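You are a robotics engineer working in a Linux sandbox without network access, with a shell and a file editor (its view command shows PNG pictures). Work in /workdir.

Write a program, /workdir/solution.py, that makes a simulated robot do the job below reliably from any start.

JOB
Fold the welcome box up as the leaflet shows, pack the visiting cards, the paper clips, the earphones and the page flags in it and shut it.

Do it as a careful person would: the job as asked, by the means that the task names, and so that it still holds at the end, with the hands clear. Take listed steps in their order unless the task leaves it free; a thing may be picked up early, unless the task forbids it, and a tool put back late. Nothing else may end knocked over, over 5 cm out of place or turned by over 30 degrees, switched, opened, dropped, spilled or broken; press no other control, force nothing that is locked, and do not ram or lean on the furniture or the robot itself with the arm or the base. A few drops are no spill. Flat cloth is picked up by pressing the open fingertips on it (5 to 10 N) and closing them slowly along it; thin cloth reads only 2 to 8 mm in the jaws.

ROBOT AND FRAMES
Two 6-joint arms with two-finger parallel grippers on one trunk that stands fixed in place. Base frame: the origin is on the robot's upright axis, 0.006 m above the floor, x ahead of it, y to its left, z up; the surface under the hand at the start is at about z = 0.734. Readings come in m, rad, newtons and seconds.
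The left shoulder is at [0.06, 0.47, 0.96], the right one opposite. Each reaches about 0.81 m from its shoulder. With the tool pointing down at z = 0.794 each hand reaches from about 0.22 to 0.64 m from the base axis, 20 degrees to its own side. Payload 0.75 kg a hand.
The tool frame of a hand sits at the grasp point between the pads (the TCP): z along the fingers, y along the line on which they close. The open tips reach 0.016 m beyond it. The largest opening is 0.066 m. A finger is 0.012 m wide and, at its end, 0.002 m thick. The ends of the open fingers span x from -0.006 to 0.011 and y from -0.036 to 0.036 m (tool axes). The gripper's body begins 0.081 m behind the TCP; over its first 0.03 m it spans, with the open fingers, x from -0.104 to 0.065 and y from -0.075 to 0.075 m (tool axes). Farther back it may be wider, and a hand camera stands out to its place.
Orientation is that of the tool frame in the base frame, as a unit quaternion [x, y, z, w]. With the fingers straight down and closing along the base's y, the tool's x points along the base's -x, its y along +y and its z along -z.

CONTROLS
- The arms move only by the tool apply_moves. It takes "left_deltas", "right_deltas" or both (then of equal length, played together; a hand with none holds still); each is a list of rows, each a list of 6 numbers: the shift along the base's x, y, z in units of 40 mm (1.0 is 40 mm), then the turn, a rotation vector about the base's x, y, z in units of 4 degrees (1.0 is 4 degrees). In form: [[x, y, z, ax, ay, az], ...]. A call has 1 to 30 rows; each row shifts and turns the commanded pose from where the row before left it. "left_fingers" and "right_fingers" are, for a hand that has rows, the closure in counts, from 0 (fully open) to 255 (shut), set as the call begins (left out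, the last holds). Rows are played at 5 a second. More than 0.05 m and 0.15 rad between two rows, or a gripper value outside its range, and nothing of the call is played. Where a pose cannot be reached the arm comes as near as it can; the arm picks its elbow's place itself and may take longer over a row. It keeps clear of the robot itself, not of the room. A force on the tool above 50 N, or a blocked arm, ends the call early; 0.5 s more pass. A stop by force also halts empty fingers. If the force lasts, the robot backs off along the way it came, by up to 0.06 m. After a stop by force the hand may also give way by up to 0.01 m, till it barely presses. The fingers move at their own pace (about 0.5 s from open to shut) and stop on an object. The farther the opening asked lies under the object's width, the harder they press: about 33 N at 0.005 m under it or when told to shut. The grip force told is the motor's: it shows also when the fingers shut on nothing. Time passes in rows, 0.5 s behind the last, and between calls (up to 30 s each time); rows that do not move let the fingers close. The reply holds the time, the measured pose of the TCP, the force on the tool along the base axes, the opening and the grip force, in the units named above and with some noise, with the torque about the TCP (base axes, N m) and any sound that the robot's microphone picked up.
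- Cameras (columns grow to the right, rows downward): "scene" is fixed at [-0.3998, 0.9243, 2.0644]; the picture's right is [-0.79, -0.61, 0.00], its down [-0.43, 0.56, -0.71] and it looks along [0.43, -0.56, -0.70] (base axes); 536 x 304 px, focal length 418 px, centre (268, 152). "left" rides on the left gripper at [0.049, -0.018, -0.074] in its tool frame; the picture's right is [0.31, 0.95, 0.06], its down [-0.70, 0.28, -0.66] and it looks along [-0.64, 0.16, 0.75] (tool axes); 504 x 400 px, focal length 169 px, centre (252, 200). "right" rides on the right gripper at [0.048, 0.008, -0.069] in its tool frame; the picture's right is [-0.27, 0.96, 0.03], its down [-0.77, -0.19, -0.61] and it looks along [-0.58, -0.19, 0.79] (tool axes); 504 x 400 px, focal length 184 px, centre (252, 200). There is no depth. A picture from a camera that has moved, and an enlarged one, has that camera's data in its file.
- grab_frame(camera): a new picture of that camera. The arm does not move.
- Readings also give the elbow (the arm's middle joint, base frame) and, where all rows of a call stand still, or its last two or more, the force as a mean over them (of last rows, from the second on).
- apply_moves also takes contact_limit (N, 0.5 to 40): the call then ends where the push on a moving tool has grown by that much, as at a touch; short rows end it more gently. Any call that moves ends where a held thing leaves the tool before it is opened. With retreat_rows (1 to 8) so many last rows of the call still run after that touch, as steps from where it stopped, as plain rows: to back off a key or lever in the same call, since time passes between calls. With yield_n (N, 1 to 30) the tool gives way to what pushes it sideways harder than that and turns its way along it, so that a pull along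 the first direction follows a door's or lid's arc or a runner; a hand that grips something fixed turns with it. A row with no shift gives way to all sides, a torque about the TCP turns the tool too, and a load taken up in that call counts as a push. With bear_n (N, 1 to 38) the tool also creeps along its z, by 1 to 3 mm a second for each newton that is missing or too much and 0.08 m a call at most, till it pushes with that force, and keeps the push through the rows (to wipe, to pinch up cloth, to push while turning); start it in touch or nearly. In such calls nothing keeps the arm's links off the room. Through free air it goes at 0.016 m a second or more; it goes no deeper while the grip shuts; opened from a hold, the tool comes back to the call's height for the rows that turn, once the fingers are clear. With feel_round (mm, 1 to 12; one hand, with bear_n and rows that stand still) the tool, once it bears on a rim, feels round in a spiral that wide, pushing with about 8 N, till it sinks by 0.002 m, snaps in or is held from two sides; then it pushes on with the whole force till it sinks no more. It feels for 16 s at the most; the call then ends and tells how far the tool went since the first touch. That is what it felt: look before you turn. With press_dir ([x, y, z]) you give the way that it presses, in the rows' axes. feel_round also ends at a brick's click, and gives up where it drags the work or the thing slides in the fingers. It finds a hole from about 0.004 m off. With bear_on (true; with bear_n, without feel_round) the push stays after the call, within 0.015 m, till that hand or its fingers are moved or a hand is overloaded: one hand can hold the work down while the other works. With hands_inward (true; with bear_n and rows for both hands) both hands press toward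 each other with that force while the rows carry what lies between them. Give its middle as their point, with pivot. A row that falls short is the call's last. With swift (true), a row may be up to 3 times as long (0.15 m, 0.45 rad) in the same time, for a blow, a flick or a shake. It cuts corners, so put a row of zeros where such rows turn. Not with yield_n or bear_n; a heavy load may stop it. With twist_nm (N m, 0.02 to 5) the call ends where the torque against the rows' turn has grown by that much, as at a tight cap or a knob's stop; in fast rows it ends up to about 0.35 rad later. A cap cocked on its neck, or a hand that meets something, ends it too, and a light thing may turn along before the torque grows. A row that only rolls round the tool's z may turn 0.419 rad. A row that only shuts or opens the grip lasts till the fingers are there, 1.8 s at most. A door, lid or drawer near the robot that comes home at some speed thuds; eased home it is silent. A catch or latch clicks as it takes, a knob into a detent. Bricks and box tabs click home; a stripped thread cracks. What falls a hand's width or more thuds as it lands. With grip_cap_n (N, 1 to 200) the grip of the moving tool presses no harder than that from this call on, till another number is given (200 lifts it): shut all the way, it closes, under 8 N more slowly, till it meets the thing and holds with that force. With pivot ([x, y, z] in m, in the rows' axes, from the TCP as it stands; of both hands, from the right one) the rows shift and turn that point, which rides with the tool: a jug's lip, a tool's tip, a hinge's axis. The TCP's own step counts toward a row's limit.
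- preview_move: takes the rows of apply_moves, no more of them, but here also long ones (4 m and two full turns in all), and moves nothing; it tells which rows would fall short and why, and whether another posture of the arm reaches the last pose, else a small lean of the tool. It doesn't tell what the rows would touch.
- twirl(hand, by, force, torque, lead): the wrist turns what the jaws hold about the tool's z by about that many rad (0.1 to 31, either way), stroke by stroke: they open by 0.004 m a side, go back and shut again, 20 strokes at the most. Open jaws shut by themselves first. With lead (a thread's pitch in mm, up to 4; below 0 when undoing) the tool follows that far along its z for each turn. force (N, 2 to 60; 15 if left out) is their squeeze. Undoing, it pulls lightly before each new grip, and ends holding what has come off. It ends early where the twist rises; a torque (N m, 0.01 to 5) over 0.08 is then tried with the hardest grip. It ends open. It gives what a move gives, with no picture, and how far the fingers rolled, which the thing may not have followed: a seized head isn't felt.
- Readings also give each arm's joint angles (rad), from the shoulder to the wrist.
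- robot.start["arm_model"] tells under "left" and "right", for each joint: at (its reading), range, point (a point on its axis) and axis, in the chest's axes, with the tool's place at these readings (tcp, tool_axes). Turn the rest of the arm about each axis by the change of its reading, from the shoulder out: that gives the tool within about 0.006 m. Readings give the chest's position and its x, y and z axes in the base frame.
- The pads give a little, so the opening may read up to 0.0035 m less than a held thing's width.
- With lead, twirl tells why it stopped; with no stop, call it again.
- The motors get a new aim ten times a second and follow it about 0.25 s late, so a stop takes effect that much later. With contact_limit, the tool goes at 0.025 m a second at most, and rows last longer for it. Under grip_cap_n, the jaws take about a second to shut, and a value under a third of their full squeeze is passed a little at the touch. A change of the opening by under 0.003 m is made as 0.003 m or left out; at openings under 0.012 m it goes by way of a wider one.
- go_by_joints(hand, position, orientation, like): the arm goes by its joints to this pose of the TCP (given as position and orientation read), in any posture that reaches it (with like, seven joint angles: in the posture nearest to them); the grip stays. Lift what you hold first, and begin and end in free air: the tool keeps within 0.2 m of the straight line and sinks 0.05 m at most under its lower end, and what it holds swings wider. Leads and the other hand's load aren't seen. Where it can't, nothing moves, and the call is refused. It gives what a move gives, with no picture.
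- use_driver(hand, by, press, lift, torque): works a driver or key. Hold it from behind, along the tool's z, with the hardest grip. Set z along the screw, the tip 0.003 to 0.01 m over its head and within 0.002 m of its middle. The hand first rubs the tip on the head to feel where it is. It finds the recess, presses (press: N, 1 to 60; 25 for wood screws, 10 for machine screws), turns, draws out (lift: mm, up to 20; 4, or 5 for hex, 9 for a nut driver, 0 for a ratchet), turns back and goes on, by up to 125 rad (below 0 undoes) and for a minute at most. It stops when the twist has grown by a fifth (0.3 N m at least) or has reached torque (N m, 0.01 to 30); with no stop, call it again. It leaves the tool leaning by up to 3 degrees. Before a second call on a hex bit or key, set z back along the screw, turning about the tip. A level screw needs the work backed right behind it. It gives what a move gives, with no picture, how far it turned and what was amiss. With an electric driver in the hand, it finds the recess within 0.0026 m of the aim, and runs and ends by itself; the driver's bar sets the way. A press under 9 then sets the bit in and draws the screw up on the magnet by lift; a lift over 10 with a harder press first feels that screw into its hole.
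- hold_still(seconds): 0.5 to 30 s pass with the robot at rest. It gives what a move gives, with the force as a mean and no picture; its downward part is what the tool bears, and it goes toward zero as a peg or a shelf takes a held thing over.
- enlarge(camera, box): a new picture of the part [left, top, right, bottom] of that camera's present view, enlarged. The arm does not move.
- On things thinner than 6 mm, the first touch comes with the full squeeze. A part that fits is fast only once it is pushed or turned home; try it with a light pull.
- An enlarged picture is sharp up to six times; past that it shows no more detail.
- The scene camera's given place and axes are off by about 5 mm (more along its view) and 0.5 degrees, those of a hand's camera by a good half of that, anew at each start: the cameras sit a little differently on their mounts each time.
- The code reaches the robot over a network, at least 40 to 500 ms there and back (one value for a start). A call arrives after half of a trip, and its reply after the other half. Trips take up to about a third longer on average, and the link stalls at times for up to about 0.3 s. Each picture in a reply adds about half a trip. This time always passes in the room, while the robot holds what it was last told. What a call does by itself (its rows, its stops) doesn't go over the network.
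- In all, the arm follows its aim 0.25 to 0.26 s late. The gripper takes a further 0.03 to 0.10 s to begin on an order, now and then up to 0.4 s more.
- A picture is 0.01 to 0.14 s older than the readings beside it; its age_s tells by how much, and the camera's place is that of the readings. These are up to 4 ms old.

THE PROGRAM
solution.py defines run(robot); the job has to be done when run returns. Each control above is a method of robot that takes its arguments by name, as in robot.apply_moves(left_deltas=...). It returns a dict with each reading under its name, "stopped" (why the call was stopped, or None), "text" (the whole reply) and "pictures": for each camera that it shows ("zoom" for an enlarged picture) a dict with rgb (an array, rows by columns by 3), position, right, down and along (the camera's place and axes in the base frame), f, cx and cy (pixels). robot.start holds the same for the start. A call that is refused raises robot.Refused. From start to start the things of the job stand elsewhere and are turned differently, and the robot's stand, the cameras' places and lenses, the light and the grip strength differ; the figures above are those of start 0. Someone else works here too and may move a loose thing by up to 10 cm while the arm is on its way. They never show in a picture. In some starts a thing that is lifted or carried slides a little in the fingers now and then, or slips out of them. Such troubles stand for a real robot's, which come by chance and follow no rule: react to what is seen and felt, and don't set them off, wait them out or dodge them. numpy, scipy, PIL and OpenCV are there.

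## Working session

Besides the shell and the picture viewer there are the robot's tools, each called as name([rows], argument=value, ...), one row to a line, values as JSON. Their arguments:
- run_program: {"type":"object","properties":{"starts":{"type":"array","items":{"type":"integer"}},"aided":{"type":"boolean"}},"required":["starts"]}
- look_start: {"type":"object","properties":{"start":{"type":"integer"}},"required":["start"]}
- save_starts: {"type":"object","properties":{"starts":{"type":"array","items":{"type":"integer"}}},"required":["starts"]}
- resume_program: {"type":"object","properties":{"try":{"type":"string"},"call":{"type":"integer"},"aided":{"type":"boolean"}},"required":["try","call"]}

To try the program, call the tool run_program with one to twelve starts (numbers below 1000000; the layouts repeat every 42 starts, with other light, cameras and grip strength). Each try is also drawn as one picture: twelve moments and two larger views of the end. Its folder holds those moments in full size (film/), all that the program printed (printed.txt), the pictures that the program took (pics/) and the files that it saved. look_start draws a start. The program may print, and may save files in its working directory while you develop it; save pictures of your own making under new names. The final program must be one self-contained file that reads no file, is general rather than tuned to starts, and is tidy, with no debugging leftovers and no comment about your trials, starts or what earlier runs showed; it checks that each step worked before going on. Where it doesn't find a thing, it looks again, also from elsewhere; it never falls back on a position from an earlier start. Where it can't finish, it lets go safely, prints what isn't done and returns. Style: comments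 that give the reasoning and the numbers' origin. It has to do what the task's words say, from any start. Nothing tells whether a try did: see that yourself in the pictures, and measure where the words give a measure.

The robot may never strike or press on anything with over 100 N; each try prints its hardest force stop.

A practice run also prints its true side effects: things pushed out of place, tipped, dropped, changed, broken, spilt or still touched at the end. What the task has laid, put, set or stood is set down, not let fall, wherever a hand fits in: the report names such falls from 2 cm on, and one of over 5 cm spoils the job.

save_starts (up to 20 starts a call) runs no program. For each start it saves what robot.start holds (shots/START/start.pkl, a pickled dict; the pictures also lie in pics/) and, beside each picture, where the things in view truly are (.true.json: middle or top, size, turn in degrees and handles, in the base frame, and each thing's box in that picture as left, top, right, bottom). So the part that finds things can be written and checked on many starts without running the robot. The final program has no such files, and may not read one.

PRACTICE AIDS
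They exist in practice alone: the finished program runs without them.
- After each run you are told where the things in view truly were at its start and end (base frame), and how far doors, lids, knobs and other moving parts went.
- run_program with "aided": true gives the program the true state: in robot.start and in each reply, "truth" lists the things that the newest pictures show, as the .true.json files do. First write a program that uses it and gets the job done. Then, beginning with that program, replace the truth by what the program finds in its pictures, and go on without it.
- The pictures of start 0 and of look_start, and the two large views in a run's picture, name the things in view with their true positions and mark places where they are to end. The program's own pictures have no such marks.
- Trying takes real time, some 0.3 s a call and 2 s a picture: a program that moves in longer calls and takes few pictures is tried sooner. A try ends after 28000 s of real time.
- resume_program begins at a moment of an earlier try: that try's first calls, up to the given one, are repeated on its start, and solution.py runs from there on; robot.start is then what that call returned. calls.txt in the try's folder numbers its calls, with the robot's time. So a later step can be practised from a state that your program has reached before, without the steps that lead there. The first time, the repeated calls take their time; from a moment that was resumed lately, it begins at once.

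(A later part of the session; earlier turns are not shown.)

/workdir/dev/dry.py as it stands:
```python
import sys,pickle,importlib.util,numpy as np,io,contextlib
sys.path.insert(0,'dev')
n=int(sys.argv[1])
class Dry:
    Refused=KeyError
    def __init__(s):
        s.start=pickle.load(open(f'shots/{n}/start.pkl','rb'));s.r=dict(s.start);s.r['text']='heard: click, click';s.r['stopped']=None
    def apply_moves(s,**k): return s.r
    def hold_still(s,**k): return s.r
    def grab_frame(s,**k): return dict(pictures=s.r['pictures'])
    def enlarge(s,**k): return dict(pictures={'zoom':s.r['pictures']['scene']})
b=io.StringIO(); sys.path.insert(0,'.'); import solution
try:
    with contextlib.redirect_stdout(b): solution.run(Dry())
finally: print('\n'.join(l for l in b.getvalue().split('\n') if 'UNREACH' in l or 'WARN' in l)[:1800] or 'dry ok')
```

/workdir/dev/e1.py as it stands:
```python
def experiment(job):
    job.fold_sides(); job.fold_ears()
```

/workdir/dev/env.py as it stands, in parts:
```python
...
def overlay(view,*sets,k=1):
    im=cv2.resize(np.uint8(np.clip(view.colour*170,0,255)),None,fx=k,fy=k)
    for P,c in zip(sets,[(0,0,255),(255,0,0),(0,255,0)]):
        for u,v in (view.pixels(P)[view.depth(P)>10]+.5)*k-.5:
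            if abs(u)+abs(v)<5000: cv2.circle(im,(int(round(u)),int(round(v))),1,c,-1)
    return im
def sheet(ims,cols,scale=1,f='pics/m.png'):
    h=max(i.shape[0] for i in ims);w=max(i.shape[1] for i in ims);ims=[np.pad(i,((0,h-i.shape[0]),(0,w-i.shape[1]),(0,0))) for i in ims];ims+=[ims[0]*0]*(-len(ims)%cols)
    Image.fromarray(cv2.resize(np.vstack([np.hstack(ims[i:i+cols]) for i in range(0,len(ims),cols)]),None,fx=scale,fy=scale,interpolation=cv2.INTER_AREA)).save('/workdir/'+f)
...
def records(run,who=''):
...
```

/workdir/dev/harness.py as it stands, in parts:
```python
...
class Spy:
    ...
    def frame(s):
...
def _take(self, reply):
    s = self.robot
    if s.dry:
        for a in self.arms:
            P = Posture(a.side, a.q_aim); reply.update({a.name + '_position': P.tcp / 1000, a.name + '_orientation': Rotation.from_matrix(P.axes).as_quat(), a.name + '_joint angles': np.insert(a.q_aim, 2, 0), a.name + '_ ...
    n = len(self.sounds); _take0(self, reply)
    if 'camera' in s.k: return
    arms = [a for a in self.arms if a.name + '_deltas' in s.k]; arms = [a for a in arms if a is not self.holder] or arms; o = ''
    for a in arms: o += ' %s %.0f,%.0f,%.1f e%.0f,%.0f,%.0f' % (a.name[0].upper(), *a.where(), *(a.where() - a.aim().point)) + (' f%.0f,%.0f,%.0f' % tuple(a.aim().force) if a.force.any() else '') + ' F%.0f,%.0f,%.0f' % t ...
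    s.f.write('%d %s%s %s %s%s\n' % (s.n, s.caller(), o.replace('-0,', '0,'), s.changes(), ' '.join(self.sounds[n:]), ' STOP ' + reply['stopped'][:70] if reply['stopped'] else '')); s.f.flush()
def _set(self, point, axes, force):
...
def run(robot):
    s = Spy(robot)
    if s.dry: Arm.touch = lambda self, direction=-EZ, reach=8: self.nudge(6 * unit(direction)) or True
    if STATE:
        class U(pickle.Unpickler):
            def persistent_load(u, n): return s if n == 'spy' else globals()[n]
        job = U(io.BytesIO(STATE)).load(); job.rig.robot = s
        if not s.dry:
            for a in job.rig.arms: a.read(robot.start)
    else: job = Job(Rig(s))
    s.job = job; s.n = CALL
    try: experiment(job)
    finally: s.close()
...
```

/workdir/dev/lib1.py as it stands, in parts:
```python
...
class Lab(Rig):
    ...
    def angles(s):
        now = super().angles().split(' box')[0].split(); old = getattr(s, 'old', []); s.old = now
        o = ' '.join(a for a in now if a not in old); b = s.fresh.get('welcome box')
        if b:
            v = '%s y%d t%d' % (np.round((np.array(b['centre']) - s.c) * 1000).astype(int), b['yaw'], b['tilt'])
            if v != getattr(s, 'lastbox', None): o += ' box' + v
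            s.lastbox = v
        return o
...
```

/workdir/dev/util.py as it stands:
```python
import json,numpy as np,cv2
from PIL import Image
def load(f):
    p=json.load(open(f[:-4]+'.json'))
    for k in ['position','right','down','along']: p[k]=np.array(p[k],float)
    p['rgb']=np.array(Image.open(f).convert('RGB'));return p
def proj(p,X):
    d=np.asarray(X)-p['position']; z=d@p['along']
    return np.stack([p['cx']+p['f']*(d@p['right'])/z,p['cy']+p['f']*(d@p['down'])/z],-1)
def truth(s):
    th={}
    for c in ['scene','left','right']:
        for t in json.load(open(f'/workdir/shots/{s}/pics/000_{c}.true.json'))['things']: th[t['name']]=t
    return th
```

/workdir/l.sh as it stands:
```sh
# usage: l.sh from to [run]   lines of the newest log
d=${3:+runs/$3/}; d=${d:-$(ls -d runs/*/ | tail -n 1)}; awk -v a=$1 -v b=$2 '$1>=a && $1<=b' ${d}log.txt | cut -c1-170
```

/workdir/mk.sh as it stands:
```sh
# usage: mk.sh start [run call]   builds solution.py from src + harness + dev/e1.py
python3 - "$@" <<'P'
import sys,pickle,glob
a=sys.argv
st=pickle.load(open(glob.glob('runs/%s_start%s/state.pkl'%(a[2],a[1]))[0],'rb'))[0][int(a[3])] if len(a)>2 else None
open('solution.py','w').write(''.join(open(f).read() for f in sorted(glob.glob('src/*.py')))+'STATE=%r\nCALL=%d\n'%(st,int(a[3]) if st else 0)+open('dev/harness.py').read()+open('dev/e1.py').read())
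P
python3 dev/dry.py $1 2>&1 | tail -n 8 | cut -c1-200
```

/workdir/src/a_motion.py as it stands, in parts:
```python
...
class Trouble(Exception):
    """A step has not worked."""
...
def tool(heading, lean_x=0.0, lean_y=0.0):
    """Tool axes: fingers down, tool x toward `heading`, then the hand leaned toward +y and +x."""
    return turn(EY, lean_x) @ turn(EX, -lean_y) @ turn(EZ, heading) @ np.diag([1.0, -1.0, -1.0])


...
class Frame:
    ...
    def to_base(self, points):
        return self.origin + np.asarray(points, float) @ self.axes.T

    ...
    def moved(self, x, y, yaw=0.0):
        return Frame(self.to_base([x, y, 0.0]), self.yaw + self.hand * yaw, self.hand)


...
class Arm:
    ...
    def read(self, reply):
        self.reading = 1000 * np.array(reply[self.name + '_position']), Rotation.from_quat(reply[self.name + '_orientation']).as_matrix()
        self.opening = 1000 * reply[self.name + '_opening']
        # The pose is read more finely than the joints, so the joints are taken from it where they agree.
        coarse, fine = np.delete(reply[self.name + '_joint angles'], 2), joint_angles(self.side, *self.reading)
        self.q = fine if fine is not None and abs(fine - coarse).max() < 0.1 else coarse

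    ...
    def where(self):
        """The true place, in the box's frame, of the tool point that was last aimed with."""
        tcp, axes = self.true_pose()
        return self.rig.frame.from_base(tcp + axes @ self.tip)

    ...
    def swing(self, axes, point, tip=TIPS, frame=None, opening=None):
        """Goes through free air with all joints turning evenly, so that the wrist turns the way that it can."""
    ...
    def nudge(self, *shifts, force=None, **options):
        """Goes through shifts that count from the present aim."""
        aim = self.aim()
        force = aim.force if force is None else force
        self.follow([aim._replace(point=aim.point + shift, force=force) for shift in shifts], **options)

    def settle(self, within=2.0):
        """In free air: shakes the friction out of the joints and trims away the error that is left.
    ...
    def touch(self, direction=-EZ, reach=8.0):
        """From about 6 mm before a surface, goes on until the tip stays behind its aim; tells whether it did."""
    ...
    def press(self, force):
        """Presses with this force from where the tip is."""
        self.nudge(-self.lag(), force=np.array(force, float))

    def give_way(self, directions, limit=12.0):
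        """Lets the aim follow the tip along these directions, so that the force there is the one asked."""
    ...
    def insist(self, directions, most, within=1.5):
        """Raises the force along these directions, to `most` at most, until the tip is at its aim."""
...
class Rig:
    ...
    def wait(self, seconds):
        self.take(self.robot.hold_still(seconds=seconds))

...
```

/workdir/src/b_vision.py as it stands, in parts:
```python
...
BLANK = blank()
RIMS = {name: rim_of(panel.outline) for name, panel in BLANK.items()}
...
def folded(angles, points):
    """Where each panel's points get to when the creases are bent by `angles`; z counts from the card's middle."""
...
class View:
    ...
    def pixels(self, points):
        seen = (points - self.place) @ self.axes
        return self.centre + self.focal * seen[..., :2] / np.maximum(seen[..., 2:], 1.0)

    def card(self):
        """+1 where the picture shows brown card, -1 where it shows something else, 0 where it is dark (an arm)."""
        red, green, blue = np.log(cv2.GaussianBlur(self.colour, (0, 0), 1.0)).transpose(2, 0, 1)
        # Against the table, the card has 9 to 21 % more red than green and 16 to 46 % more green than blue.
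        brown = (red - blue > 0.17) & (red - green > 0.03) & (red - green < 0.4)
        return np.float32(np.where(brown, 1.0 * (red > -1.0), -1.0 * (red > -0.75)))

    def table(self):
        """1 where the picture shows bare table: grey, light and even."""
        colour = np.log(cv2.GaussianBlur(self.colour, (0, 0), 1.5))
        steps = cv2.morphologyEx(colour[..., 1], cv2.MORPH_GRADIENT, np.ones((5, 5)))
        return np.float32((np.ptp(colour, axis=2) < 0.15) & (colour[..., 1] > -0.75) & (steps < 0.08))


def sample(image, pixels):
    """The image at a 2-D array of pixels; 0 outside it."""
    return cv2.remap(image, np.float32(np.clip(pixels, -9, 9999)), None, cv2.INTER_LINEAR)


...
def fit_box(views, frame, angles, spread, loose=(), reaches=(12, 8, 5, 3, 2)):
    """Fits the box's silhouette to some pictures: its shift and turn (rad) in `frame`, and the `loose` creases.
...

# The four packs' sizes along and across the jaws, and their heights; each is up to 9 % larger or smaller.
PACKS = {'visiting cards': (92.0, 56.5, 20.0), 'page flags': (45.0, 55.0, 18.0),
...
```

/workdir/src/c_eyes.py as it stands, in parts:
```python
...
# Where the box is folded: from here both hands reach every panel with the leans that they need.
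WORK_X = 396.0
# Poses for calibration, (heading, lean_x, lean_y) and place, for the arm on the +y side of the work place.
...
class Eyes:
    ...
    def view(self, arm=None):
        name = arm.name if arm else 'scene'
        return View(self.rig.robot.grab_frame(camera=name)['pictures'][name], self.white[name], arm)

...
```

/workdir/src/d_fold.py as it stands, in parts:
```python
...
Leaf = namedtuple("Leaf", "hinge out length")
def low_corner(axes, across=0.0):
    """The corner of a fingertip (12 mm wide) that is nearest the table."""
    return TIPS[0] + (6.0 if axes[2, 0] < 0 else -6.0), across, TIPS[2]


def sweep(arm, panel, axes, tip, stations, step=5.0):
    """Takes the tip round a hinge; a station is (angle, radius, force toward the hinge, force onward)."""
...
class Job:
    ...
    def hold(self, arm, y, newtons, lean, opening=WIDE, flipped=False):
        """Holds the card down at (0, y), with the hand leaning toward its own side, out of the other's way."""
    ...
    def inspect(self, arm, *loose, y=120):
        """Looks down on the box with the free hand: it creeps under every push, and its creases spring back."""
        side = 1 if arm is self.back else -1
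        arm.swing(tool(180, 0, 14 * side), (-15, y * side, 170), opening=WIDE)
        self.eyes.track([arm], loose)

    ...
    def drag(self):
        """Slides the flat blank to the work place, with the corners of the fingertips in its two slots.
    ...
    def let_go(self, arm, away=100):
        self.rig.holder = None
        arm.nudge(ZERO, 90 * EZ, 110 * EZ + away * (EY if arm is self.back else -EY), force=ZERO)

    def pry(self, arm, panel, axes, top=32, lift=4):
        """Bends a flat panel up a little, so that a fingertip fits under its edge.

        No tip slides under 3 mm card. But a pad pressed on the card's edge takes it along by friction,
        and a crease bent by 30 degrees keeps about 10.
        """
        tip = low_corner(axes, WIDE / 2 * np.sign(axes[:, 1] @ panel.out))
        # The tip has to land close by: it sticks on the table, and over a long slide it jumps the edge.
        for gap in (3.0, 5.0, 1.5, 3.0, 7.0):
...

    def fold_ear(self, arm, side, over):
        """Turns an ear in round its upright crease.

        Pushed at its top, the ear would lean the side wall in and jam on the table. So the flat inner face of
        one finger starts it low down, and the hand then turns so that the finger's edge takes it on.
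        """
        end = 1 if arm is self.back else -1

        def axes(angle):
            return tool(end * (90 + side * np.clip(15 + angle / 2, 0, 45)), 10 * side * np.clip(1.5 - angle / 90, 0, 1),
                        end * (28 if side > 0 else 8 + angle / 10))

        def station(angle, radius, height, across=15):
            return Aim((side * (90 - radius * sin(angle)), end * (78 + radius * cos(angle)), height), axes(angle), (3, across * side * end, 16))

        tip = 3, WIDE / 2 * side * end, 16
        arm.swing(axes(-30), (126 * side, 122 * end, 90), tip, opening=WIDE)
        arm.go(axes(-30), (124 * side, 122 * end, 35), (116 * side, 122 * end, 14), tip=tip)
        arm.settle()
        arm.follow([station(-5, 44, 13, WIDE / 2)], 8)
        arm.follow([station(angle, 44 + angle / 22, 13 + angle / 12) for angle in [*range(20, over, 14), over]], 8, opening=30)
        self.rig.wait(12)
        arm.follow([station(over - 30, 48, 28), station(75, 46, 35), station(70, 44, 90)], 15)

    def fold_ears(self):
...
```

View /workdir/runs/056_start14/film.png

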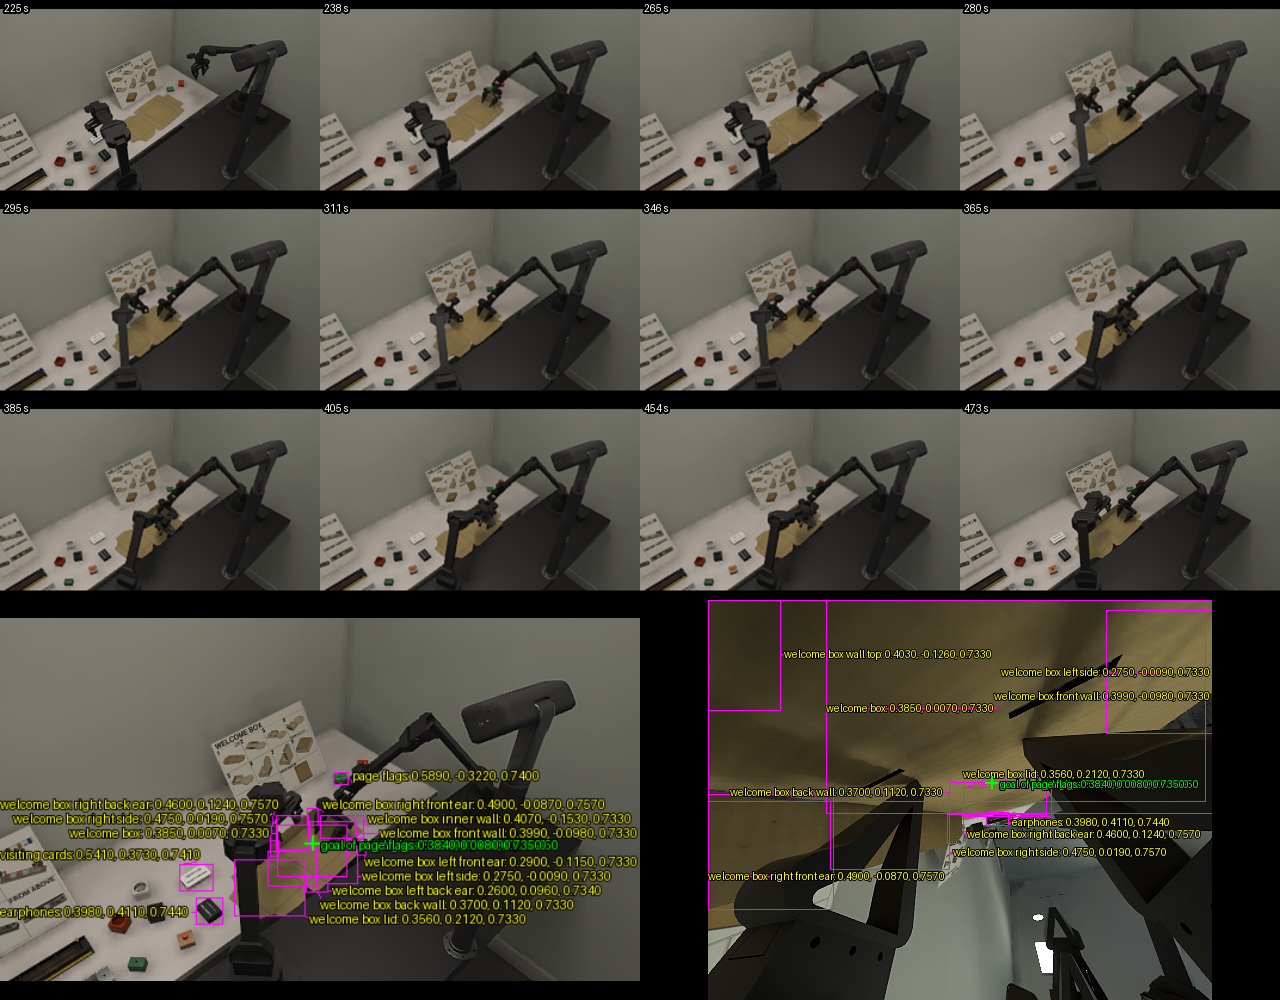

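```bash
cd /workdir
python3 - <<'P'
s=open('src/d_fold.py').read()
a=s.index('    def pry(');b=s.index('    def fold_ear(')
s=s[:a]+'''    def pry(self, arm, panel, axes, top=32, push=12, lift=4):
        """Bends a flat panel up a little, so that a fingertip fits under its edge.

        No tip slides under 3 mm card. But a pad pressed on the card's edge takes it along by friction,
        and a crease bent by 30 degrees keeps about 12.
        """
        tip = low_corner(axes, WIDE / 2 * np.sign(axes[:, 1] @ panel.out))
        # The tip has to land close by: it sticks on the table, and over a long slide it jumps the edge.
        for gap, harder in ((3.0, 0), (4.5, 0), (2.0, 3), (3.0, 5), (6.0, 3)):
            spot, inward = panel.hinge + (panel.length + gap) * panel.out, push + harder
            arm.swing(axes, spot + 80 * EZ, tip, opening=WIDE)
            arm.nudge(-74 * EZ)
            arm.settle()
            arm.touch()
            arm.press(-4 * EZ)
            arm.nudge(-2 * panel.out, force=-4 * EZ - 7 * panel.out)
            arm.give_way([panel.out])
            arm.nudge(ZERO, force=-1.5 * EZ - inward * panel.out)
            arm.give_way([panel.out])
            felt = panel._replace(hinge=arm.where() - panel.length * panel.out)
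            if abs((felt.hinge - panel.hinge) @ panel.out) < 7:
                ahead = sweep(arm, felt, axes, tip, [(10, panel.length, inward, lift), (top, panel.length, inward, lift + 1)], 4)
                # A tip that has slipped off has nothing left to push on and flies toward the hinge.
                there = arm.lag() @ ahead < 2.5 or arm.insist([ahead], 12, within=2.5)
                if there and abs(norm(arm.where() - felt.hinge) - panel.length) < 7:
                    sweep(arm, felt, axes, tip, [(top - 5, panel.length + 8, 0, 0)])
                    arm.nudge(70 * EZ)
                    return
            arm.press(ZERO)
            arm.nudge(10 * EZ, 80 * EZ + 10 * panel.out)
            self.inspect(arm, y=max(120, abs(panel.hinge[1]) + 40))
        raise Trouble('a panel would not come off the table')

    def fold(self, arm, panel, axes, over):
        """Folds a pried panel to `over` degrees and holds it there; the crease keeps 0.7 of what exceeds 22."""
        tip = low_corner(axes, WIDE / 2 * np.sign(axes[:, 1] @ panel.out))
        edge, radius = panel.length, panel.length - 10
        arm.swing(axes, panel.hinge + (edge + 5) * panel.out + 80 * EZ, tip, opening=WIDE)
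        arm.nudge(-76 * EZ)
        arm.settle(1.2)
        under = [(4, edge - 5, 3, 0), (15, edge - 5, 5, 3), (30, edge - 7, 4, 4), (45, radius, 1, 4)]
        sweep(arm, panel, axes, tip, under, 4)
        ahead = sweep(arm, panel, axes, tip, [(angle, radius, 0, 3) for angle in [*np.arange(60, over - 5, 15), over]])
        arm.insist([ahead], 10)
        self.rig.wait(15)       # the crease goes on setting for about that long
        sweep(arm, panel, axes, tip, [(over - 20, radius + 4, 0, 0), (110, edge, 0, 0), (80, edge + 8, 0, 0)], 10)
        arm.go(axes, panel.hinge + 15 * panel.out + 90 * EZ, tip=tip)

    def fold_sides(self):
        sides = {('side', side): (Leaf(np.array([86.5 * side, 55, 0]), side * EX, 49.3), tool(90, 10 * side, 23 + 13 * side)) for side in (-1, 1)}
        self.hold(self.front, 45, 30, 40)
        self.inspect(self.back, y=180)
        for name, (panel, axes) in sides.items():
            self.pry(self.back, panel, axes)
            self.eyes.angles[name] = 12
            self.inspect(self.back, name, y=180)
        self.let_go(self.front, 0)
        self.hold(self.front, -50, 30, 40)
        self.inspect(self.back)
        for name, (panel, axes) in sides.items():
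            self.fold(self.back, panel, axes, 134)
            self.eyes.angles[name] = 80
            self.inspect(self.back, name)

'''+s[b:]
open('src/d_fold.py','w').write(s)
s=open('src/c_eyes.py').read().replace('WORK_X = 396.0','WORK_X = 406.0');open('src/c_eyes.py','w').write(s)
h=open('dev/harness.py').read()
h=h.replace("""' STOP ' + reply['stopped'][:70] if reply['stopped'] else ''))""","""' STOP ' + reply['stopped'][:70] if reply['stopped'] else ' '.join(l for l in reply['text'].splitlines() if not l.startswith(('left_', 'right_', 'chest', 'clock', 'heard', 'truth')))[:200]))""")
open('dev/harness.py','w').write(h)
open('dev/e1.py','w').write('''def experiment(job):
    job.home.origin[0] = WORK_X; job.drag(); job.fold_sides(); job.fold_ears()
''')
P
sh mk.sh 14 055 140
```

```text
    try: experiment(job)
         ~~~~~~~~~~^^^^^
  File "/workdir/solution.py", line 1293, in experiment
    job.home.origin[0] = WORK_X; job.drag(); job.fold_sides(); job.fold_ears()
                                 ~~~~~~~~^^
  File "/workdir/solution.py", line 830, in drag
    raise Trouble('the blank could not be slid to the work place')
solution.Trouble: the blank could not be slid to the work place
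```

```bash
cd /workdir && python3 - <<'P'
h=open('dev/harness.py').read()
h=h.replace("""    if STATE:
""","""    if s.dry: Job.drag = lambda self: setattr(self.rig, 'frame', self.home)
    if STATE:
""")
open('dev/harness.py','w').write(h)
P
sh mk.sh 14 055 140
```

```text
WARN 150 fold_sides.pry hands 6 table 23 platform 20 [array([-139.,   55.,   -0.]), array([ 0., 45.,  3.])]
WARN 151 pry.press hands 6 table 23 platform 20 [array([-139.,   55.,   -0.]), array([ 0., 45.,  3.])]
WARN 152 fold_sides.pry hands 6 table 23 platform 21 [array([-138.,   55.,   -0.]), array([ 0., 45.,  3.])]
WARN 153 fold_sides.pry hands 6 table 23 platform 22 [array([-137.,   55.,   -0.]), array([ 0., 45.,  3.])]
WARN 154 fold_sides.pry hands 6 table 23 platform 22 [array([-137.,   55.,    3.]), array([ 0., 45.,  3.])]
WARN 155 fold_sides.pry hands 9 table 23 platform 29 [array([-131.,   55.,   26.]), array([ 0., 45.,  3.])]
WARN 180 fold_sides.fold hands 7 table 23 platform 96 [array([-63.,  55.,  31.]), array([  0., -50.,   3.])]
WARN 182 fold_sides.fold hands 8 table 23 platform 95 [array([-64.,  55.,  34.]), array([  0., -50.,   3.])]
```

```bash
cd /workdir && sed -i 's/self.hold(self.front, 45, 30, 40)/self.hold(self.front, 30, 30, 45)/; s/self.hold(self.front, -50, 30, 40)/self.hold(self.front, -52, 30, 45)/' src/d_fold.py && sh mk.sh 14 055 140
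```

```text
WARN 180 fold_sides.fold hands 8 table 15 platform 96 [array([-63.,  55.,  31.]), array([  0., -52.,   3.])]
```

resume_program(try="055_start14", call=140, aided=true)

```text
start 14: the program ran to its end; ended at 615 s after 137 calls; force stops 0; side effects: welcome is still touched; picture: runs/057_start14/film.png
truly, at the start (base frame, m): welcome box middle [0.467, -0.094, 0.733], turned 6.0 degrees; visiting cards middle [0.56, 0.254, 0.741], turned 11.0 degrees; welcome box inside top [0.467, -0.092, 0.735], turned 6.0 degrees; paper clips middle [0.581, -0.438, 0.742], turned 133.0 degrees; earphones middle [0.361, 0.302, 0.744], turned -68.0 degrees; page flags middle [0.589, -0.322, 0.74], turned 60.0 degrees; welcome box left lid wing middle [0.343, 0.104, 0.733], turned to 0.0 degrees (shut 90.0, open 0.0); welcome box lid middle [0.444, 0.112, 0.733], turned to 0.0 degrees (shut 90.0, open 0.0); welcome box left back ear middle [0.345, -0.001, 0.733], turned to 0.0 degrees (shut 90.0, open 0.0); welcome box lid flap middle [0.433, 0.208, 0.733], turned to 0.0 degrees (shut 90.0, open 0.0); welcome box back wall middle [0.455, 0.011, 0.733], turned to -0.0 degrees (shut 90.0, open 0.0); welcome box left front ear middle [0.368, -0.213, 0.733], turned to -0.0 degrees (shut 90.0, open 0.0); welcome box inner wall middle [0.485, -0.255, 0.733], turned to 0.0 degrees (shut 90.0, open 0.0); welcome box wall top middle [0.481, -0.227, 0.733], turned to -0.0 degrees (shut 90.0, open 0.0); welcome box front wall middle [0.478, -0.2, 0.733], turned to -0.0 degrees (shut 90.0, open 0.0); welcome box right lid wing middle [0.544, 0.126, 0.733], turned to 0.0 degrees (shut 90.0, open 0.0)
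truly, at the end (base frame, m): welcome box middle [0.404, 0.002, 0.733], turned 1.0 degrees; visiting cards middle [0.541, 0.373, 0.741], turned 90.0 degrees; welcome box inside top [0.404, 0.004, 0.735], turned 1.0 degrees; paper clips middle [0.581, -0.438, 0.742], turned 133.0 degrees; earphones middle [0.398, 0.411, 0.744], turned 1.0 degrees; page flags middle [0.589, -0.322, 0.74], turned 60.0 degrees; welcome box back wall middle [0.402, 0.108, 0.733], turned to 0.0 degrees (shut 90.0, open 0.0); welcome box right back ear middle [0.468, 0.084, 0.763], turned to 82.8 degrees (shut 90.0, open 0.0); welcome box left back ear middle [0.337, 0.082, 0.763], turned to 83.9 degrees (shut 90.0, open 0.0); welcome box right side middle [0.496, 0.003, 0.757], turned to 76.2 degrees (shut 90.0, open 0.0); welcome box left side middle [0.312, 0.001, 0.757], turned to 76.8 degrees (shut 90.0, open 0.0); welcome box right front ear middle [0.47, -0.083, 0.764], turned to 76.0 degrees (shut 90.0, open 0.0); welcome box left front ear middle [0.34, -0.085, 0.764], turned to 75.0 degrees (shut 90.0, open 0.0); welcome box front wall middle [0.405, -0.104, 0.733], turned to 0.0 degrees (shut 90.0, open 0.0); welcome box wall top middle [0.406, -0.132, 0.733], turned to -0.0 degrees (shut 90.0, open 0.0); welcome box lid middle [0.401, 0.209, 0.733], turned to -0.0 degrees (shut 90.0, open 0.0)
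truly, parts that move: welcome box left lid wing turns from 90 (shut) to 0 (open) degrees: 0 at the start, 0 to 0 on the way, 0 at the end; welcome box lid turns from 90 (shut) to 0 (open) degrees: 0 at the start, 0 to 0 on the way, -0 at the end; welcome box left back ear turns from 90 (shut) to 0 (open) degrees: 0 at the start, -5.5 to 140.9 on the way, 83.9 at the end; welcome box lid flap turns from 90 (shut) to 0 (open) degrees: 0 at the start, 0 to 0 on the way, 0 at the end; welcome box back wall turns from 90 (shut) to 0 (open) degrees: -0 at the start, -0 to 0.3 on the way, 0 at the end; welcome box left front ear turns from 90 (shut) to 0 (open) degrees: -0 at the start, -32.5 to 126.6 on the way, 75 at the end; welcome box inner wall turns from 90 (shut) to 0 (open) degrees: 0 at the start, 0 to 0 on the way, -0 at the end; welcome box wall top turns from 90 (shut) to 0 (open) degrees: -0 at the start, -0 to -0 on the way, -0 at the end
```

```bash
cd /workdir; sh l.sh 150 300 | grep -v "settle\|grab_frame\|inspect L\|inspect R"
```

```text
150 experiment.drag R -3,-76,0.7 e-2,0,0 F5,3,-3  box-3,1,1 right joints allow a turn about the tool's z of: [2.094, -4.014]
151 experiment.drag R -1,-75,60.5 e0,1,0 F-5,-4,4 w66.0  right joints allow a turn about the tool's z of: [1.92, -4.189]
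152 drag.visit R 0,0,139.2 e0,0,-1 F5,7,-2 w66.0  right joints allow a turn about the tool's z of: [0.873, -5.061]
153 TRACK 177 0.90 err -1,-1,-0.0 
154 fold_sides.hold R -3,29,103.9 e-3,-1,4 F-2,-2,-3 w66.0  box1,1,0 right joints allow a turn about the tool's z of: [4.189, -1.92]
155 fold_sides.hold R 0,30,99.8 e0,0,-0 F1,0,-2 w66.0  right joints allow a turn about the tool's z of: [4.538, -1.571]
156 fold_sides.hold R 0,29,8.6 e0,-1,-0 F5,5,-4  right joints allow a turn about the tool's z of: [4.712, -1.222]
158 hold.touch R 1,31,3.8 e1,1,4 F5,6,-8  right joints allow a turn about the tool's z of: [4.712, -1.222]
159 hold.press R 1,31,3.2 e0,0,-1 f0,0,-30 F-4,-4,-21  right joints allow a turn about the tool's z of: [4.712, -1.222]
161 TRACK 192 0.91 err -0,-1,0.1 
162 fold_sides.pry L -139,54,79.7 e0,-1,-0 F3,-5,-2 w66.0  box0,1,0 left joints allow a turn about the tool's z of: [2.618, -3.491] right joints allow a turn about the to
163 fold_sides.pry L -140,56,5.2 e-1,1,-1 F-1,1,-2  left joints allow a turn about the tool's z of: [1.222, -3.491] right joints allow a turn about the tool's z of: [4.71
165 pry.touch L -140,56,-4.0 e-1,1,-1 F2,-6,-2  left joints allow a turn about the tool's z of: [1.047, -3.316] right joints allow a turn about the tool's z of: [4.712, -
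166 pry.touch L -140,54,-5.1 e-1,-1,-0 F2,-3,-1  left joints allow a turn about the tool's z of: [1.047, -3.316] right joints allow a turn about the tool's z of: [4.712, 
167 pry.touch L -140,54,-6.5 e-1,-1,0 F2,-5,-3  left joints allow a turn about the tool's z of: [1.047, -3.316] right joints allow a turn about the tool's z of: [4.712, -
168 pry.touch L -140,54,-8.9 e-1,-1,0 F2,-6,-4  left joints allow a turn about the tool's z of: [0.873, -3.316] right joints allow a turn about the tool's z of: [4.712, -
169 pry.touch L -140,54,-9.8 e-1,-1,1 F2,-7,-4  left joints allow a turn about the tool's z of: [0.873, -3.316] right joints allow a turn about the tool's z of: [4.712, -
170 pry.press L -140,54,-9.6 e0,1,0 f0,0,-4 F2,-4,-2  left joints allow a turn about the tool's z of: [1.047, -3.316] right joints allow a turn about the tool's z of: [4.
171 fold_sides.pry L -133,55,-9.9 e5,2,-0 f7,0,-4 F9,-6,-8  left joints allow a turn about the tool's z of: [2.618, -3.491] right joints allow a turn about the tool's z o
172 pry.give_way L -133,55,-10.1 e0,2,-0 f7,0,-4 F12,-9,-10  left joints allow a turn about the tool's z of: [2.618, -3.491] right joints allow a turn about the tool's z 
173 fold_sides.pry L -133,55,-9.9 e0,2,-0 f12,0,-2 F18,-12,-10  left joints allow a turn about the tool's z of: [2.618, -3.491] right joints allow a turn about the tool's
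174 fold_sides.pry L -129,55,11.7 e-3,0,-5 f13,0,-2 F16,-3,3 LS26 left joints allow a turn about the tool's z of: [2.618, -3.491] right joints allow a turn about the tool
175 pry.insist L -127,55,14.9 e-2,0,-1 f14,0,0 F18,-5,1 LS30 left joints allow a turn about the tool's z of: [2.618, -3.491] right joints allow a turn about the tool's z 
176 fold_sides.pry L -135,55,15.6 e0,0,-1 F-4,6,4 LS12 left joints allow a turn about the tool's z of: [2.618, -3.491] right joints allow a turn about the tool's z of: [4
177 fold_sides.pry L -136,55,85.0 e-1,-1,-1 F0,-1,4  left joints allow a turn about the tool's z of: [2.618, -3.491] right joints allow a turn about the tool's z of: [4.7
179 TRACK 197 0.96 err -1,-1,-0.1 LS=14
180 fold_sides.pry L 139,55,80.9 e0,0,1 F9,-6,-1 w66.0  left joints allow a turn about the tool's z of: [1.745, -4.189] right joints allow a turn about the tool's z of: [
181 fold_sides.pry L 139,56,5.8 e0,1,-0 F9,-5,-3  left joints allow a turn about the tool's z of: [1.571, -4.363] right joints allow a turn about the tool's z of: [4.712,
183 pry.touch L 140,55,0.2 e1,0,3 F10,-7,-6  left joints allow a turn about the tool's z of: [1.571, -4.363] right joints allow a turn about the tool's z of: [4.712, -1.2
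184 pry.press L 140,54,3.9 e1,-1,4 f0,0,-4 F-3,2,1  left joints allow a turn about the tool's z of: [1.571, -4.363] right joints allow a turn about the tool's z of: [4.71
185 fold_sides.pry L 135,56,1.4 e-3,1,1 f-7,0,-4 F-22,9,4 RS1 left joints allow a turn about the tool's z of: [1.571, -4.363] right joints allow a turn about the tool's z
186 pry.give_way L 135,56,2.6 e0,2,2 f-7,0,-4 F-24,11,4 RS2 left joints allow a turn about the tool's z of: [1.571, -4.363] right joints allow a turn about the tool's z o
187 fold_sides.pry L 135,56,5.9 e0,2,6 f-12,0,-2 F-27,8,3 RS7 box1,2,0 left joints allow a turn about the tool's z of: [1.571, -4.363] right joints allow a turn about the
188 fold_sides.pry L 116,56,39.7 e-11,0,8 f-13,0,-2 F-16,2,-2 RS54 left joints allow a turn about the tool's z of: [1.745, -4.363] right joints allow a turn about the too
189 fold_sides.pry L 135,57,31.6 e-2,1,-0 F10,-6,-1 RS24 left joints allow a turn about the tool's z of: [1.745, -4.363] right joints allow a turn about the tool's z of: 
190 fold_sides.pry L 137,57,102.6 e1,1,1 F-1,1,3  left joints allow a turn about the tool's z of: [1.745, -4.189] right joints allow a turn about the tool's z of: [4.712,
192 TRACK 192 0.92 err -1,-1,-0.1 RS=23
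193 fold_sides.let_go R -1,31,111.8 e-1,1,-2 F0,1,4  box1,1,0 right joints allow a turn about the tool's z of: [4.363, -1.571]
194 fold_sides.hold R -2,-51,99.7 e-2,1,-0 F-6,-5,3 w66.0  right joints allow a turn about the tool's z of: [4.712, -1.222]
195 fold_sides.hold R -2,-53,8.8 e-2,-1,-0 F5,4,-3  right joints allow a turn about the tool's z of: [5.061, -0.873]
197 hold.touch R 0,-51,3.8 e0,1,4 F6,6,-9  right joints allow a turn about the tool's z of: [5.061, -0.873]
198 hold.press R 1,-52,3.3 e1,0,-1 f0,0,-30 F3,1,-23  right joints allow a turn about the tool's z of: [5.061, -0.873]
200 TRACK 218 0.96 err -1,-1,-0.1 
201 fold_sides.fold L -142,55,80.7 e-1,0,1 F0,0,-2 w66.0  left joints allow a turn about the tool's z of: [2.618, -3.491] right joints allow a turn about the tool's z of:
202 fold_sides.fold L -142,55,4.9 e-1,0,1 F-1,0,-2  left joints allow a turn about the tool's z of: [1.222, -3.316] right joints allow a turn about the tool's z of: [5.06
206 fold_sides.fold L -124,55,25.0 e-10,0,-3 f4,0,2 F10,-6,3 LS39 left joints allow a turn about the tool's z of: [2.443, -3.491] right joints allow a turn about the tool
207 fold_sides.fold L -61,52,32.7 e-1,-3,4 f2,0,-2 F9,-7,-7 LS130 LF-14 box1,0,0 left joints allow a turn about the tool's z of: [2.443, -3.665] right joints allow a turn
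208 fold.insist L -59,52,31.9 e0,-3,4 f4,0,-4 F8,-4,-8 LS132 LF-19 left joints allow a turn about the tool's z of: [2.443, -3.665] right joints allow a turn about the too
209 fold.insist L -57,52,29.7 e2,-3,1 f6,0,-6 F10,-4,-7 LS136 LF-29 LB-2 left joints allow a turn about the tool's z of: [2.443, -3.665] right joints allow a turn about t
210 fold_sides.fold LS137 LF-32 LB-6 
211 fold_sides.fold L -97,55,56.6 e0,0,0 F-4,6,3 LS82 LF-16 LB-1 left joints allow a turn about the tool's z of: [2.443, -3.491] right joints allow a turn about the tool'
212 fold_sides.fold L -101,54,90.4 e1,-1,0 F-1,0,4  left joints allow a turn about the tool's z of: [2.443, -3.491] right joints allow a turn about the tool's z of: [5.06
214 TRACK 229 0.93 err -1,-0,-0.3 LS=82
215 fold_sides.fold L 142,55,80.6 e1,0,1 F10,-6,-1 w66.0  left joints allow a turn about the tool's z of: [1.745, -4.189] right joints allow a turn about the tool's z of:
216 fold_sides.fold L 143,55,5.7 e2,0,2 F6,-4,-2  left joints allow a turn about the tool's z of: [1.571, -4.363] right joints allow a turn about the tool's z of: [5.061,
219 fold_sides.fold L 107,53,23.9 e-7,-2,-4 f-4,0,2 F-14,8,7 RS60 left joints allow a turn about the tool's z of: [1.571, -4.363] right joints allow a turn about the tool
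220 fold_sides.fold L 64,59,30.6 e4,4,2 f-2,0,-2 F-11,6,2 RS130 RF-6 box1,1,0 left joints allow a turn about the tool's z of: [1.571, -4.538] right joints allow a turn ab
221 fold.insist L 63,59,30.4 e3,4,2 f-3,0,-3 F-10,3,3 RS131 RF-8 left joints allow a turn about the tool's z of: [1.571, -4.538] right joints allow a turn about the tool'
222 fold.insist L 62,59,29.9 e2,4,2 f-4,0,-4 F-9,3,1 RS132 RF-12 left joints allow a turn about the tool's z of: [1.571, -4.538] right joints allow a turn about the tool'
223 fold.insist L 60,59,29.8 e1,4,2 f-5,0,-5 F-14,4,0 RS134 RF-16 left joints allow a turn about the tool's z of: [1.571, -4.538] right joints allow a turn about the tool
224 fold.insist L 59,60,30.0 e0,5,2 f-6,0,-5 F-12,3,0 RS135 RF-18 left joints allow a turn about the tool's z of: [1.571, -4.538] right joints allow a turn about the tool
225 fold_sides.fold RS137 RF-23 RB-5 
226 fold_sides.fold L 96,56,56.4 e0,1,-0 F8,-4,-2 RS81 RF-10 RB-1 left joints allow a turn about the tool's z of: [1.571, -4.363] right joints allow a turn about the tool
227 fold_sides.fold L 101,57,89.3 e-1,2,-1 F1,0,3  left joints allow a turn about the tool's z of: [1.745, -4.363] right joints allow a turn about the tool's z of: [5.061
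229 TRACK 217 0.91 err -1,-1,0.1 RS=82
230 fold_ears.fold_ear L -127,124,89.1 e-1,2,-1 F-3,6,3 w66.0  left joints allow a turn about the tool's z of: [2.443, -3.491] right joints allow a turn about the tool's 
231 fold_ears.fold_ear L -117,125,15.2 e-1,3,1 F2,-4,-2  left joints allow a turn about the tool's z of: [2.618, -3.491] right joints allow a turn about the tool's z of: 
233 fold_ears.fold_ear L -95,123,12.2 e-1,1,-1 F3,-4,-1  left joints allow a turn about the tool's z of: [2.269, -3.84] right joints allow a turn about the tool's z of: [
234 fold_ears.fold_ear L -53,47,22.7 e0,2,-1 F3,-5,-3 w30.0 LS77 LB139 left joints allow a turn about the tool's z of: [1.222, -4.712] right joints allow a turn about the
235 fold_ears.fold_ear LB141 
236 fold_ears.fold_ear L -50,94,88.3 e-2,0,-2 F-1,0,4 LB84 left joints allow a turn about the tool's z of: [1.396, -4.538] right joints allow a turn about the tool's z of
238 TRACK 221 0.93 err -1,-1,0.1 
239 fold_ears.fold_ear L 126,124,88.9 e0,2,-1 F8,-4,-2 w66.0  left joints allow a turn about the tool's z of: [1.745, -4.363] right joints allow a turn about the tool's z
240 fold_ears.fold_ear L 115,123,13.0 e-1,1,-1 F-2,0,-2  left joints allow a turn about the tool's z of: [1.571, -4.363] right joints allow a turn about the tool's z of: 
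244 fold_ears.fold_ear L 94,121,12.9 e0,-1,-0 F-8,5,3  left joints allow a turn about the tool's z of: [1.745, -4.189] right joints allow a turn about the tool's z of: [5
245 fold_ears.fold_ear L 52,45,24.6 e-1,1,1 F7,-6,-2 w30.0 RS77 RB138 left joints allow a turn about the tool's z of: [2.618, -3.491] right joints allow a turn about the 
246 fold_ears.fold_ear RB139 
247 fold_ears.fold_ear L 50,93,90.3 e1,0,0 F0,1,4 RB83 left joints allow a turn about the tool's z of: [2.443, -3.491] right joints allow a turn about the tool's z of: [5
249 TRACK 206 0.84 err -1,-1,0.1 
250 park.visit L -12,401,220.7 e1,2,1 F-6,2,-1 w66.0  left joints allow a turn about the tool's z of: [3.142, -2.793] right joints allow a turn about the tool's z of: [5.
251 fold_ears.let_go R 0,-152,113.8 e1,0,-0 F-6,-4,3  right joints allow a turn about the tool's z of: [4.887, -1.047]
252 fold_ears.hold L 0,29,101.1 e0,-1,1 F6,-5,-2 w0.0  left joints allow a turn about the tool's z of: [1.571, -4.538]
253 fold_ears.hold L -1,29,10.2 e-1,-1,1 F5,-4,-3  left joints allow a turn about the tool's z of: [1.222, -4.712]
255 hold.touch L 1,29,2.8 e1,-1,3 F5,-6,-6  left joints allow a turn about the tool's z of: [1.222, -4.712]
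256 hold.press L 1,29,2.4 e0,0,-0 f0,0,-22 F-1,2,-10  left joints allow a turn about the tool's z of: [1.222, -4.712]
258 TRACK 76 0.73 err -1,-1,0.2 
259 fold_ears.fold_ear R -126,-123,89.8 e0,-1,-0 F-5,-6,2 w66.0  left joints allow a turn about the tool's z of: [1.222, -4.712] right joints allow a turn about the tool'
260 fold_ears.fold_ear R -118,-123,14.1 e-2,-1,0 F3,5,-2  left joints allow a turn about the tool's z of: [1.222, -4.712] right joints allow a turn about the tool's z of:
262 fold_ears.fold_ear R -95,-122,12.9 e-2,-1,-0 F5,5,-2 LF-2 left joints allow a turn about the tool's z of: [1.222, -4.712] right joints allow a turn about the tool's z
263 fold_ears.fold_ear R -46,-54,22.9 e2,-2,-0 F5,6,-2 w30.0 LS78 LF126 left joints allow a turn about the tool's z of: [1.222, -4.712] right joints allow a turn about th
264 fold_ears.fold_ear LF127 
265 fold_ears.fold_ear R -48,-94,90.2 e1,-1,0 F0,1,4 LS77 LF75 left joints allow a turn about the tool's z of: [1.222, -4.712] right joints allow a turn about the tool's 
267 TRACK None err -1,-1,0.2 
268 fold_ears.fold_ear R 125,-122,89.9 e-1,0,-0 F10,4,-1 w66.0  left joints allow a turn about the tool's z of: [1.222, -4.712] right joints allow a turn about the tool's
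269 fold_ears.fold_ear R 116,-122,15.2 e0,0,1 F-2,0,-2  left joints allow a turn about the tool's z of: [1.222, -4.712] right joints allow a turn about the tool's z of: [
272 fold_ears.fold_ear R 95,-123,14.5 e2,-1,1 F-8,-5,4 RF-3 left joints allow a turn about the tool's z of: [1.222, -4.712] right joints allow a turn about the tool's z o
273 fold_ears.fold_ear R 47,-53,23.7 e-1,-1,1 F7,6,-3 w30.0 RS76 RF128 left joints allow a turn about the tool's z of: [1.222, -4.712] right joints allow a turn about the
274 fold_ears.fold_ear  
275 fold_ears.fold_ear R 47,-93,89.9 e-2,0,-0 F1,0,3 RF76 left joints allow a turn about the tool's z of: [1.222, -4.712] right joints allow a turn about the tool's z of:
277 TRACK 117 0.80 err -1,-1,0.2 
```

```bash
cd /workdir && sed -i "s/'heard', 'truth')))/'heard', 'truth')) and 'joints allow' not in l)/" dev/harness.py && cat > dev/t5.py <<'E'
exec(open('dev/env.py').read())
NAMES={'LS':('side',-1),'RS':('side',1),'LF':('front ear',-1),'RF':('front ear',1),'LB':('back ear',-1),'RB':('back ear',1),'FW':'front wall','WT':'wall top','IW':'inner wall','BW':'back wall','LID':'lid','LW':('wing',-1),'RW':('wing',1),'FL':'flap'}
def true_angles(r):
    h=r['job'].rig.frame.hand
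    return {(n if isinstance(n,str) else (n[0],n[1]*h)):v for n,v in ((NAMES[k],v) for k,v in r['ang'].items())}
if 't5' in sys.argv[0]:
    R=[r for r in records(sys.argv[1]) if str(r['n']) in sys.argv[2].split(',')]
    sheet([overlay(r['view'],*([r['job'].rig.frame.to_base(folded(true_angles(r),RIM_MARKS)[0,::2])] if len(sys.argv)>4 else [])) for r in R],int(sys.argv[3]))
E
python3 dev/t5.py 057_start14 179,229,249,258,267,277 3
```

```text
(no output)
```

View /workdir/pics/m.png

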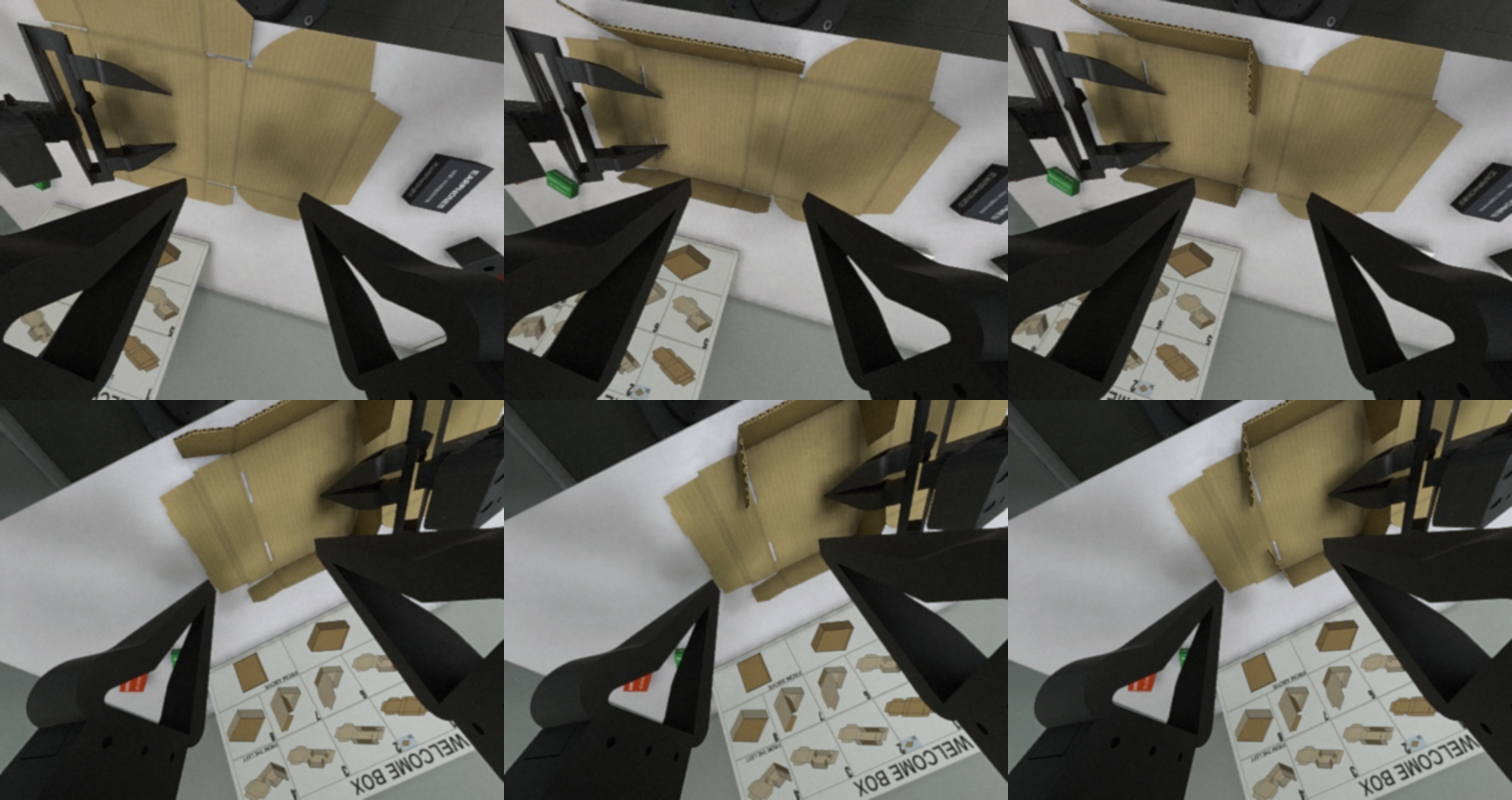

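```bash
cd /workdir && python3 - <<'P'
s=open('src/b_vision.py').read()
s=s.replace('''    def table(self):
''','''    def cuts(self):
        """From 0 to 1, how much each pixel looks like a cut edge of the card, with its dark and light flutes."""
        contrast = cv2.morphologyEx(np.log(self.colour[..., 2]), cv2.MORPH_GRADIENT, np.ones((3, 3)))
        # The black arms also make sharp edges; unlike the flutes, they are dark over more than a few pixels.
        arms = cv2.dilate(cv2.erode(np.uint8(self.colour[..., 0] < 0.3), np.ones((4, 4))), np.ones((11, 11)))
        return np.float32((contrast / 0.35).clip(0, 1) * (cv2.dilate(self.card(), np.ones((5, 5))) > 0) * (arms == 0))

    def table(self):
''')
s=s.replace('''# The four packs' sizes''','''def crease_angle(views, frame, angles, name):
    """The angle of a crease at which its panel's cut edges lie best on those in some pictures."""
    (points, normals), trials = RIMS[name], np.arange(-30.0, 120.0)
    free = {name: points[normals @ BLANK[name].out > -0.9]}
    edges = frame.to_base([folded({**angles, name: angle}, free) for angle in trials])
    scores = sum((sample(view.cuts(), view.pixels(edges)) ** 2).mean(1) for view in views) / len(views)
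    return trials[ndimage.gaussian_filter1d(scores, 1.5).argmax()], scores


# The four packs' sizes''')
open('src/b_vision.py','w').write(s)
P
cat > dev/t6.py <<'E'
exec(open('dev/t5.py').read())
INV={v:k for k,v in NAMES.items()}
for r in records(sys.argv[1]):
    A=true_angles(r);v=r['view'];f=r['job'].rig.frame
    fit=fit_box([v],f,A,[8,8,.5,.002,.002,.05]);f=f.moved(*fit.shift[:2],np.degrees(fit.swing[2]));o=[]
    for n in [NAMES[k] for k in sys.argv[2].split(',')]:
        a,s=crease_angle([v],f,A,n);t=np.arange(-30,120);o.append('%s %d/%d %.2f/%.2f'%(INV[n],a,A.get(n,0),s.max(),s[abs(t-a)>12].max()))
    print(r['n'],fit.points,' | '.join(o))
E
python3 dev/t6.py 057_start14 LS,RS,LB,RB,LF,RF
```

```text
153 183 LS 113/0 0.38/0.24 | RS 3/0 0.38/0.38 | LB 2/0 0.95/0.48 | RB 3/0 0.94/0.44 | LF 0/0 0.29/0.11 | RF 2/0 0.25/0.13
161 192 LS 90/0 0.35/0.17 | RS 1/0 0.31/0.25 | LB -11/0 0.38/0.31 | RB 0/0 0.77/0.49 | LF 1/0 0.46/0.32 | RF -2/0 0.22/0.18
179 198 LS 91/12 0.36/0.12 | RS 2/0 0.32/0.26 | LB 56/0 0.26/0.25 | RB 1/0 0.76/0.48 | LF 1/0 0.47/0.36 | RF 1/0 0.23/0.18
192 194 LS 91/12 0.34/0.08 | RS 31/23 0.30/0.25 | LB 57/0 0.24/0.23 | RB -2/0 0.59/0.54 | LF 1/0 0.47/0.29 | RF -21/0 0.15/0.13
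200 219 LS 91/12 0.26/0.07 | RS 26/23 0.39/0.36 | LB 0/0 0.35/0.21 | RB 5/0 0.64/0.56 | LF 1/0 0.46/0.28 | RF 2/0 0.37/0.16
214 255 LS 81/81 0.89/0.72 | RS 26/23 0.37/0.35 | LB 1/0 0.94/0.27 | RB 4/0 0.67/0.58 | LF -15/-16 0.73/0.38 | RF 2/0 0.44/0.18
229 264 LS 81/81 0.90/0.71 | RS -3/81 0.46/0.43 | LB 1/0 0.89/0.26 | RB -1/-1 0.99/0.48 | LF -16/-16 1.00/0.38 | RF -12/-9 0.75/0.40
238 274 LS 77/76 0.98/0.66 | RS 82/81 0.46/0.46 | LB 81/83 0.70/0.43 | RB -1/-1 0.99/0.46 | LF -16/-16 0.69/0.42 | RF -12/-9 0.76/0.39
249 280 LS 77/76 0.96/0.63 | RS 77/76 0.57/0.42 | LB 81/83 0.74/0.43 | RB 82/82 0.77/0.44 | LF -15/-16 0.67/0.40 | RF -12/-9 0.75/0.40
258 145 LS 96/76 0.60/0.28 | RS -1/76 0.45/0.39 | LB 83/83 0.42/0.19 | RB -5/82 0.17/0.14 | LF -16/-16 0.99/0.47 | RF -10/-9 1.00/0.68
267 139 LS 96/76 0.60/0.41 | RS -1/76 0.45/0.39 | LB 83/83 0.42/0.19 | RB -5/82 0.17/0.14 | LF 73/75 0.86/0.58 | RF -10/-9 1.00/0.70
277 139 LS 97/76 0.58/0.39 | RS 76/76 0.45/0.39 | LB 83/83 0.43/0.18 | RB 81/82 0.18/0.17 | LF 74/75 0.81/0.60 | RF 75/76 0.99/0.57
```

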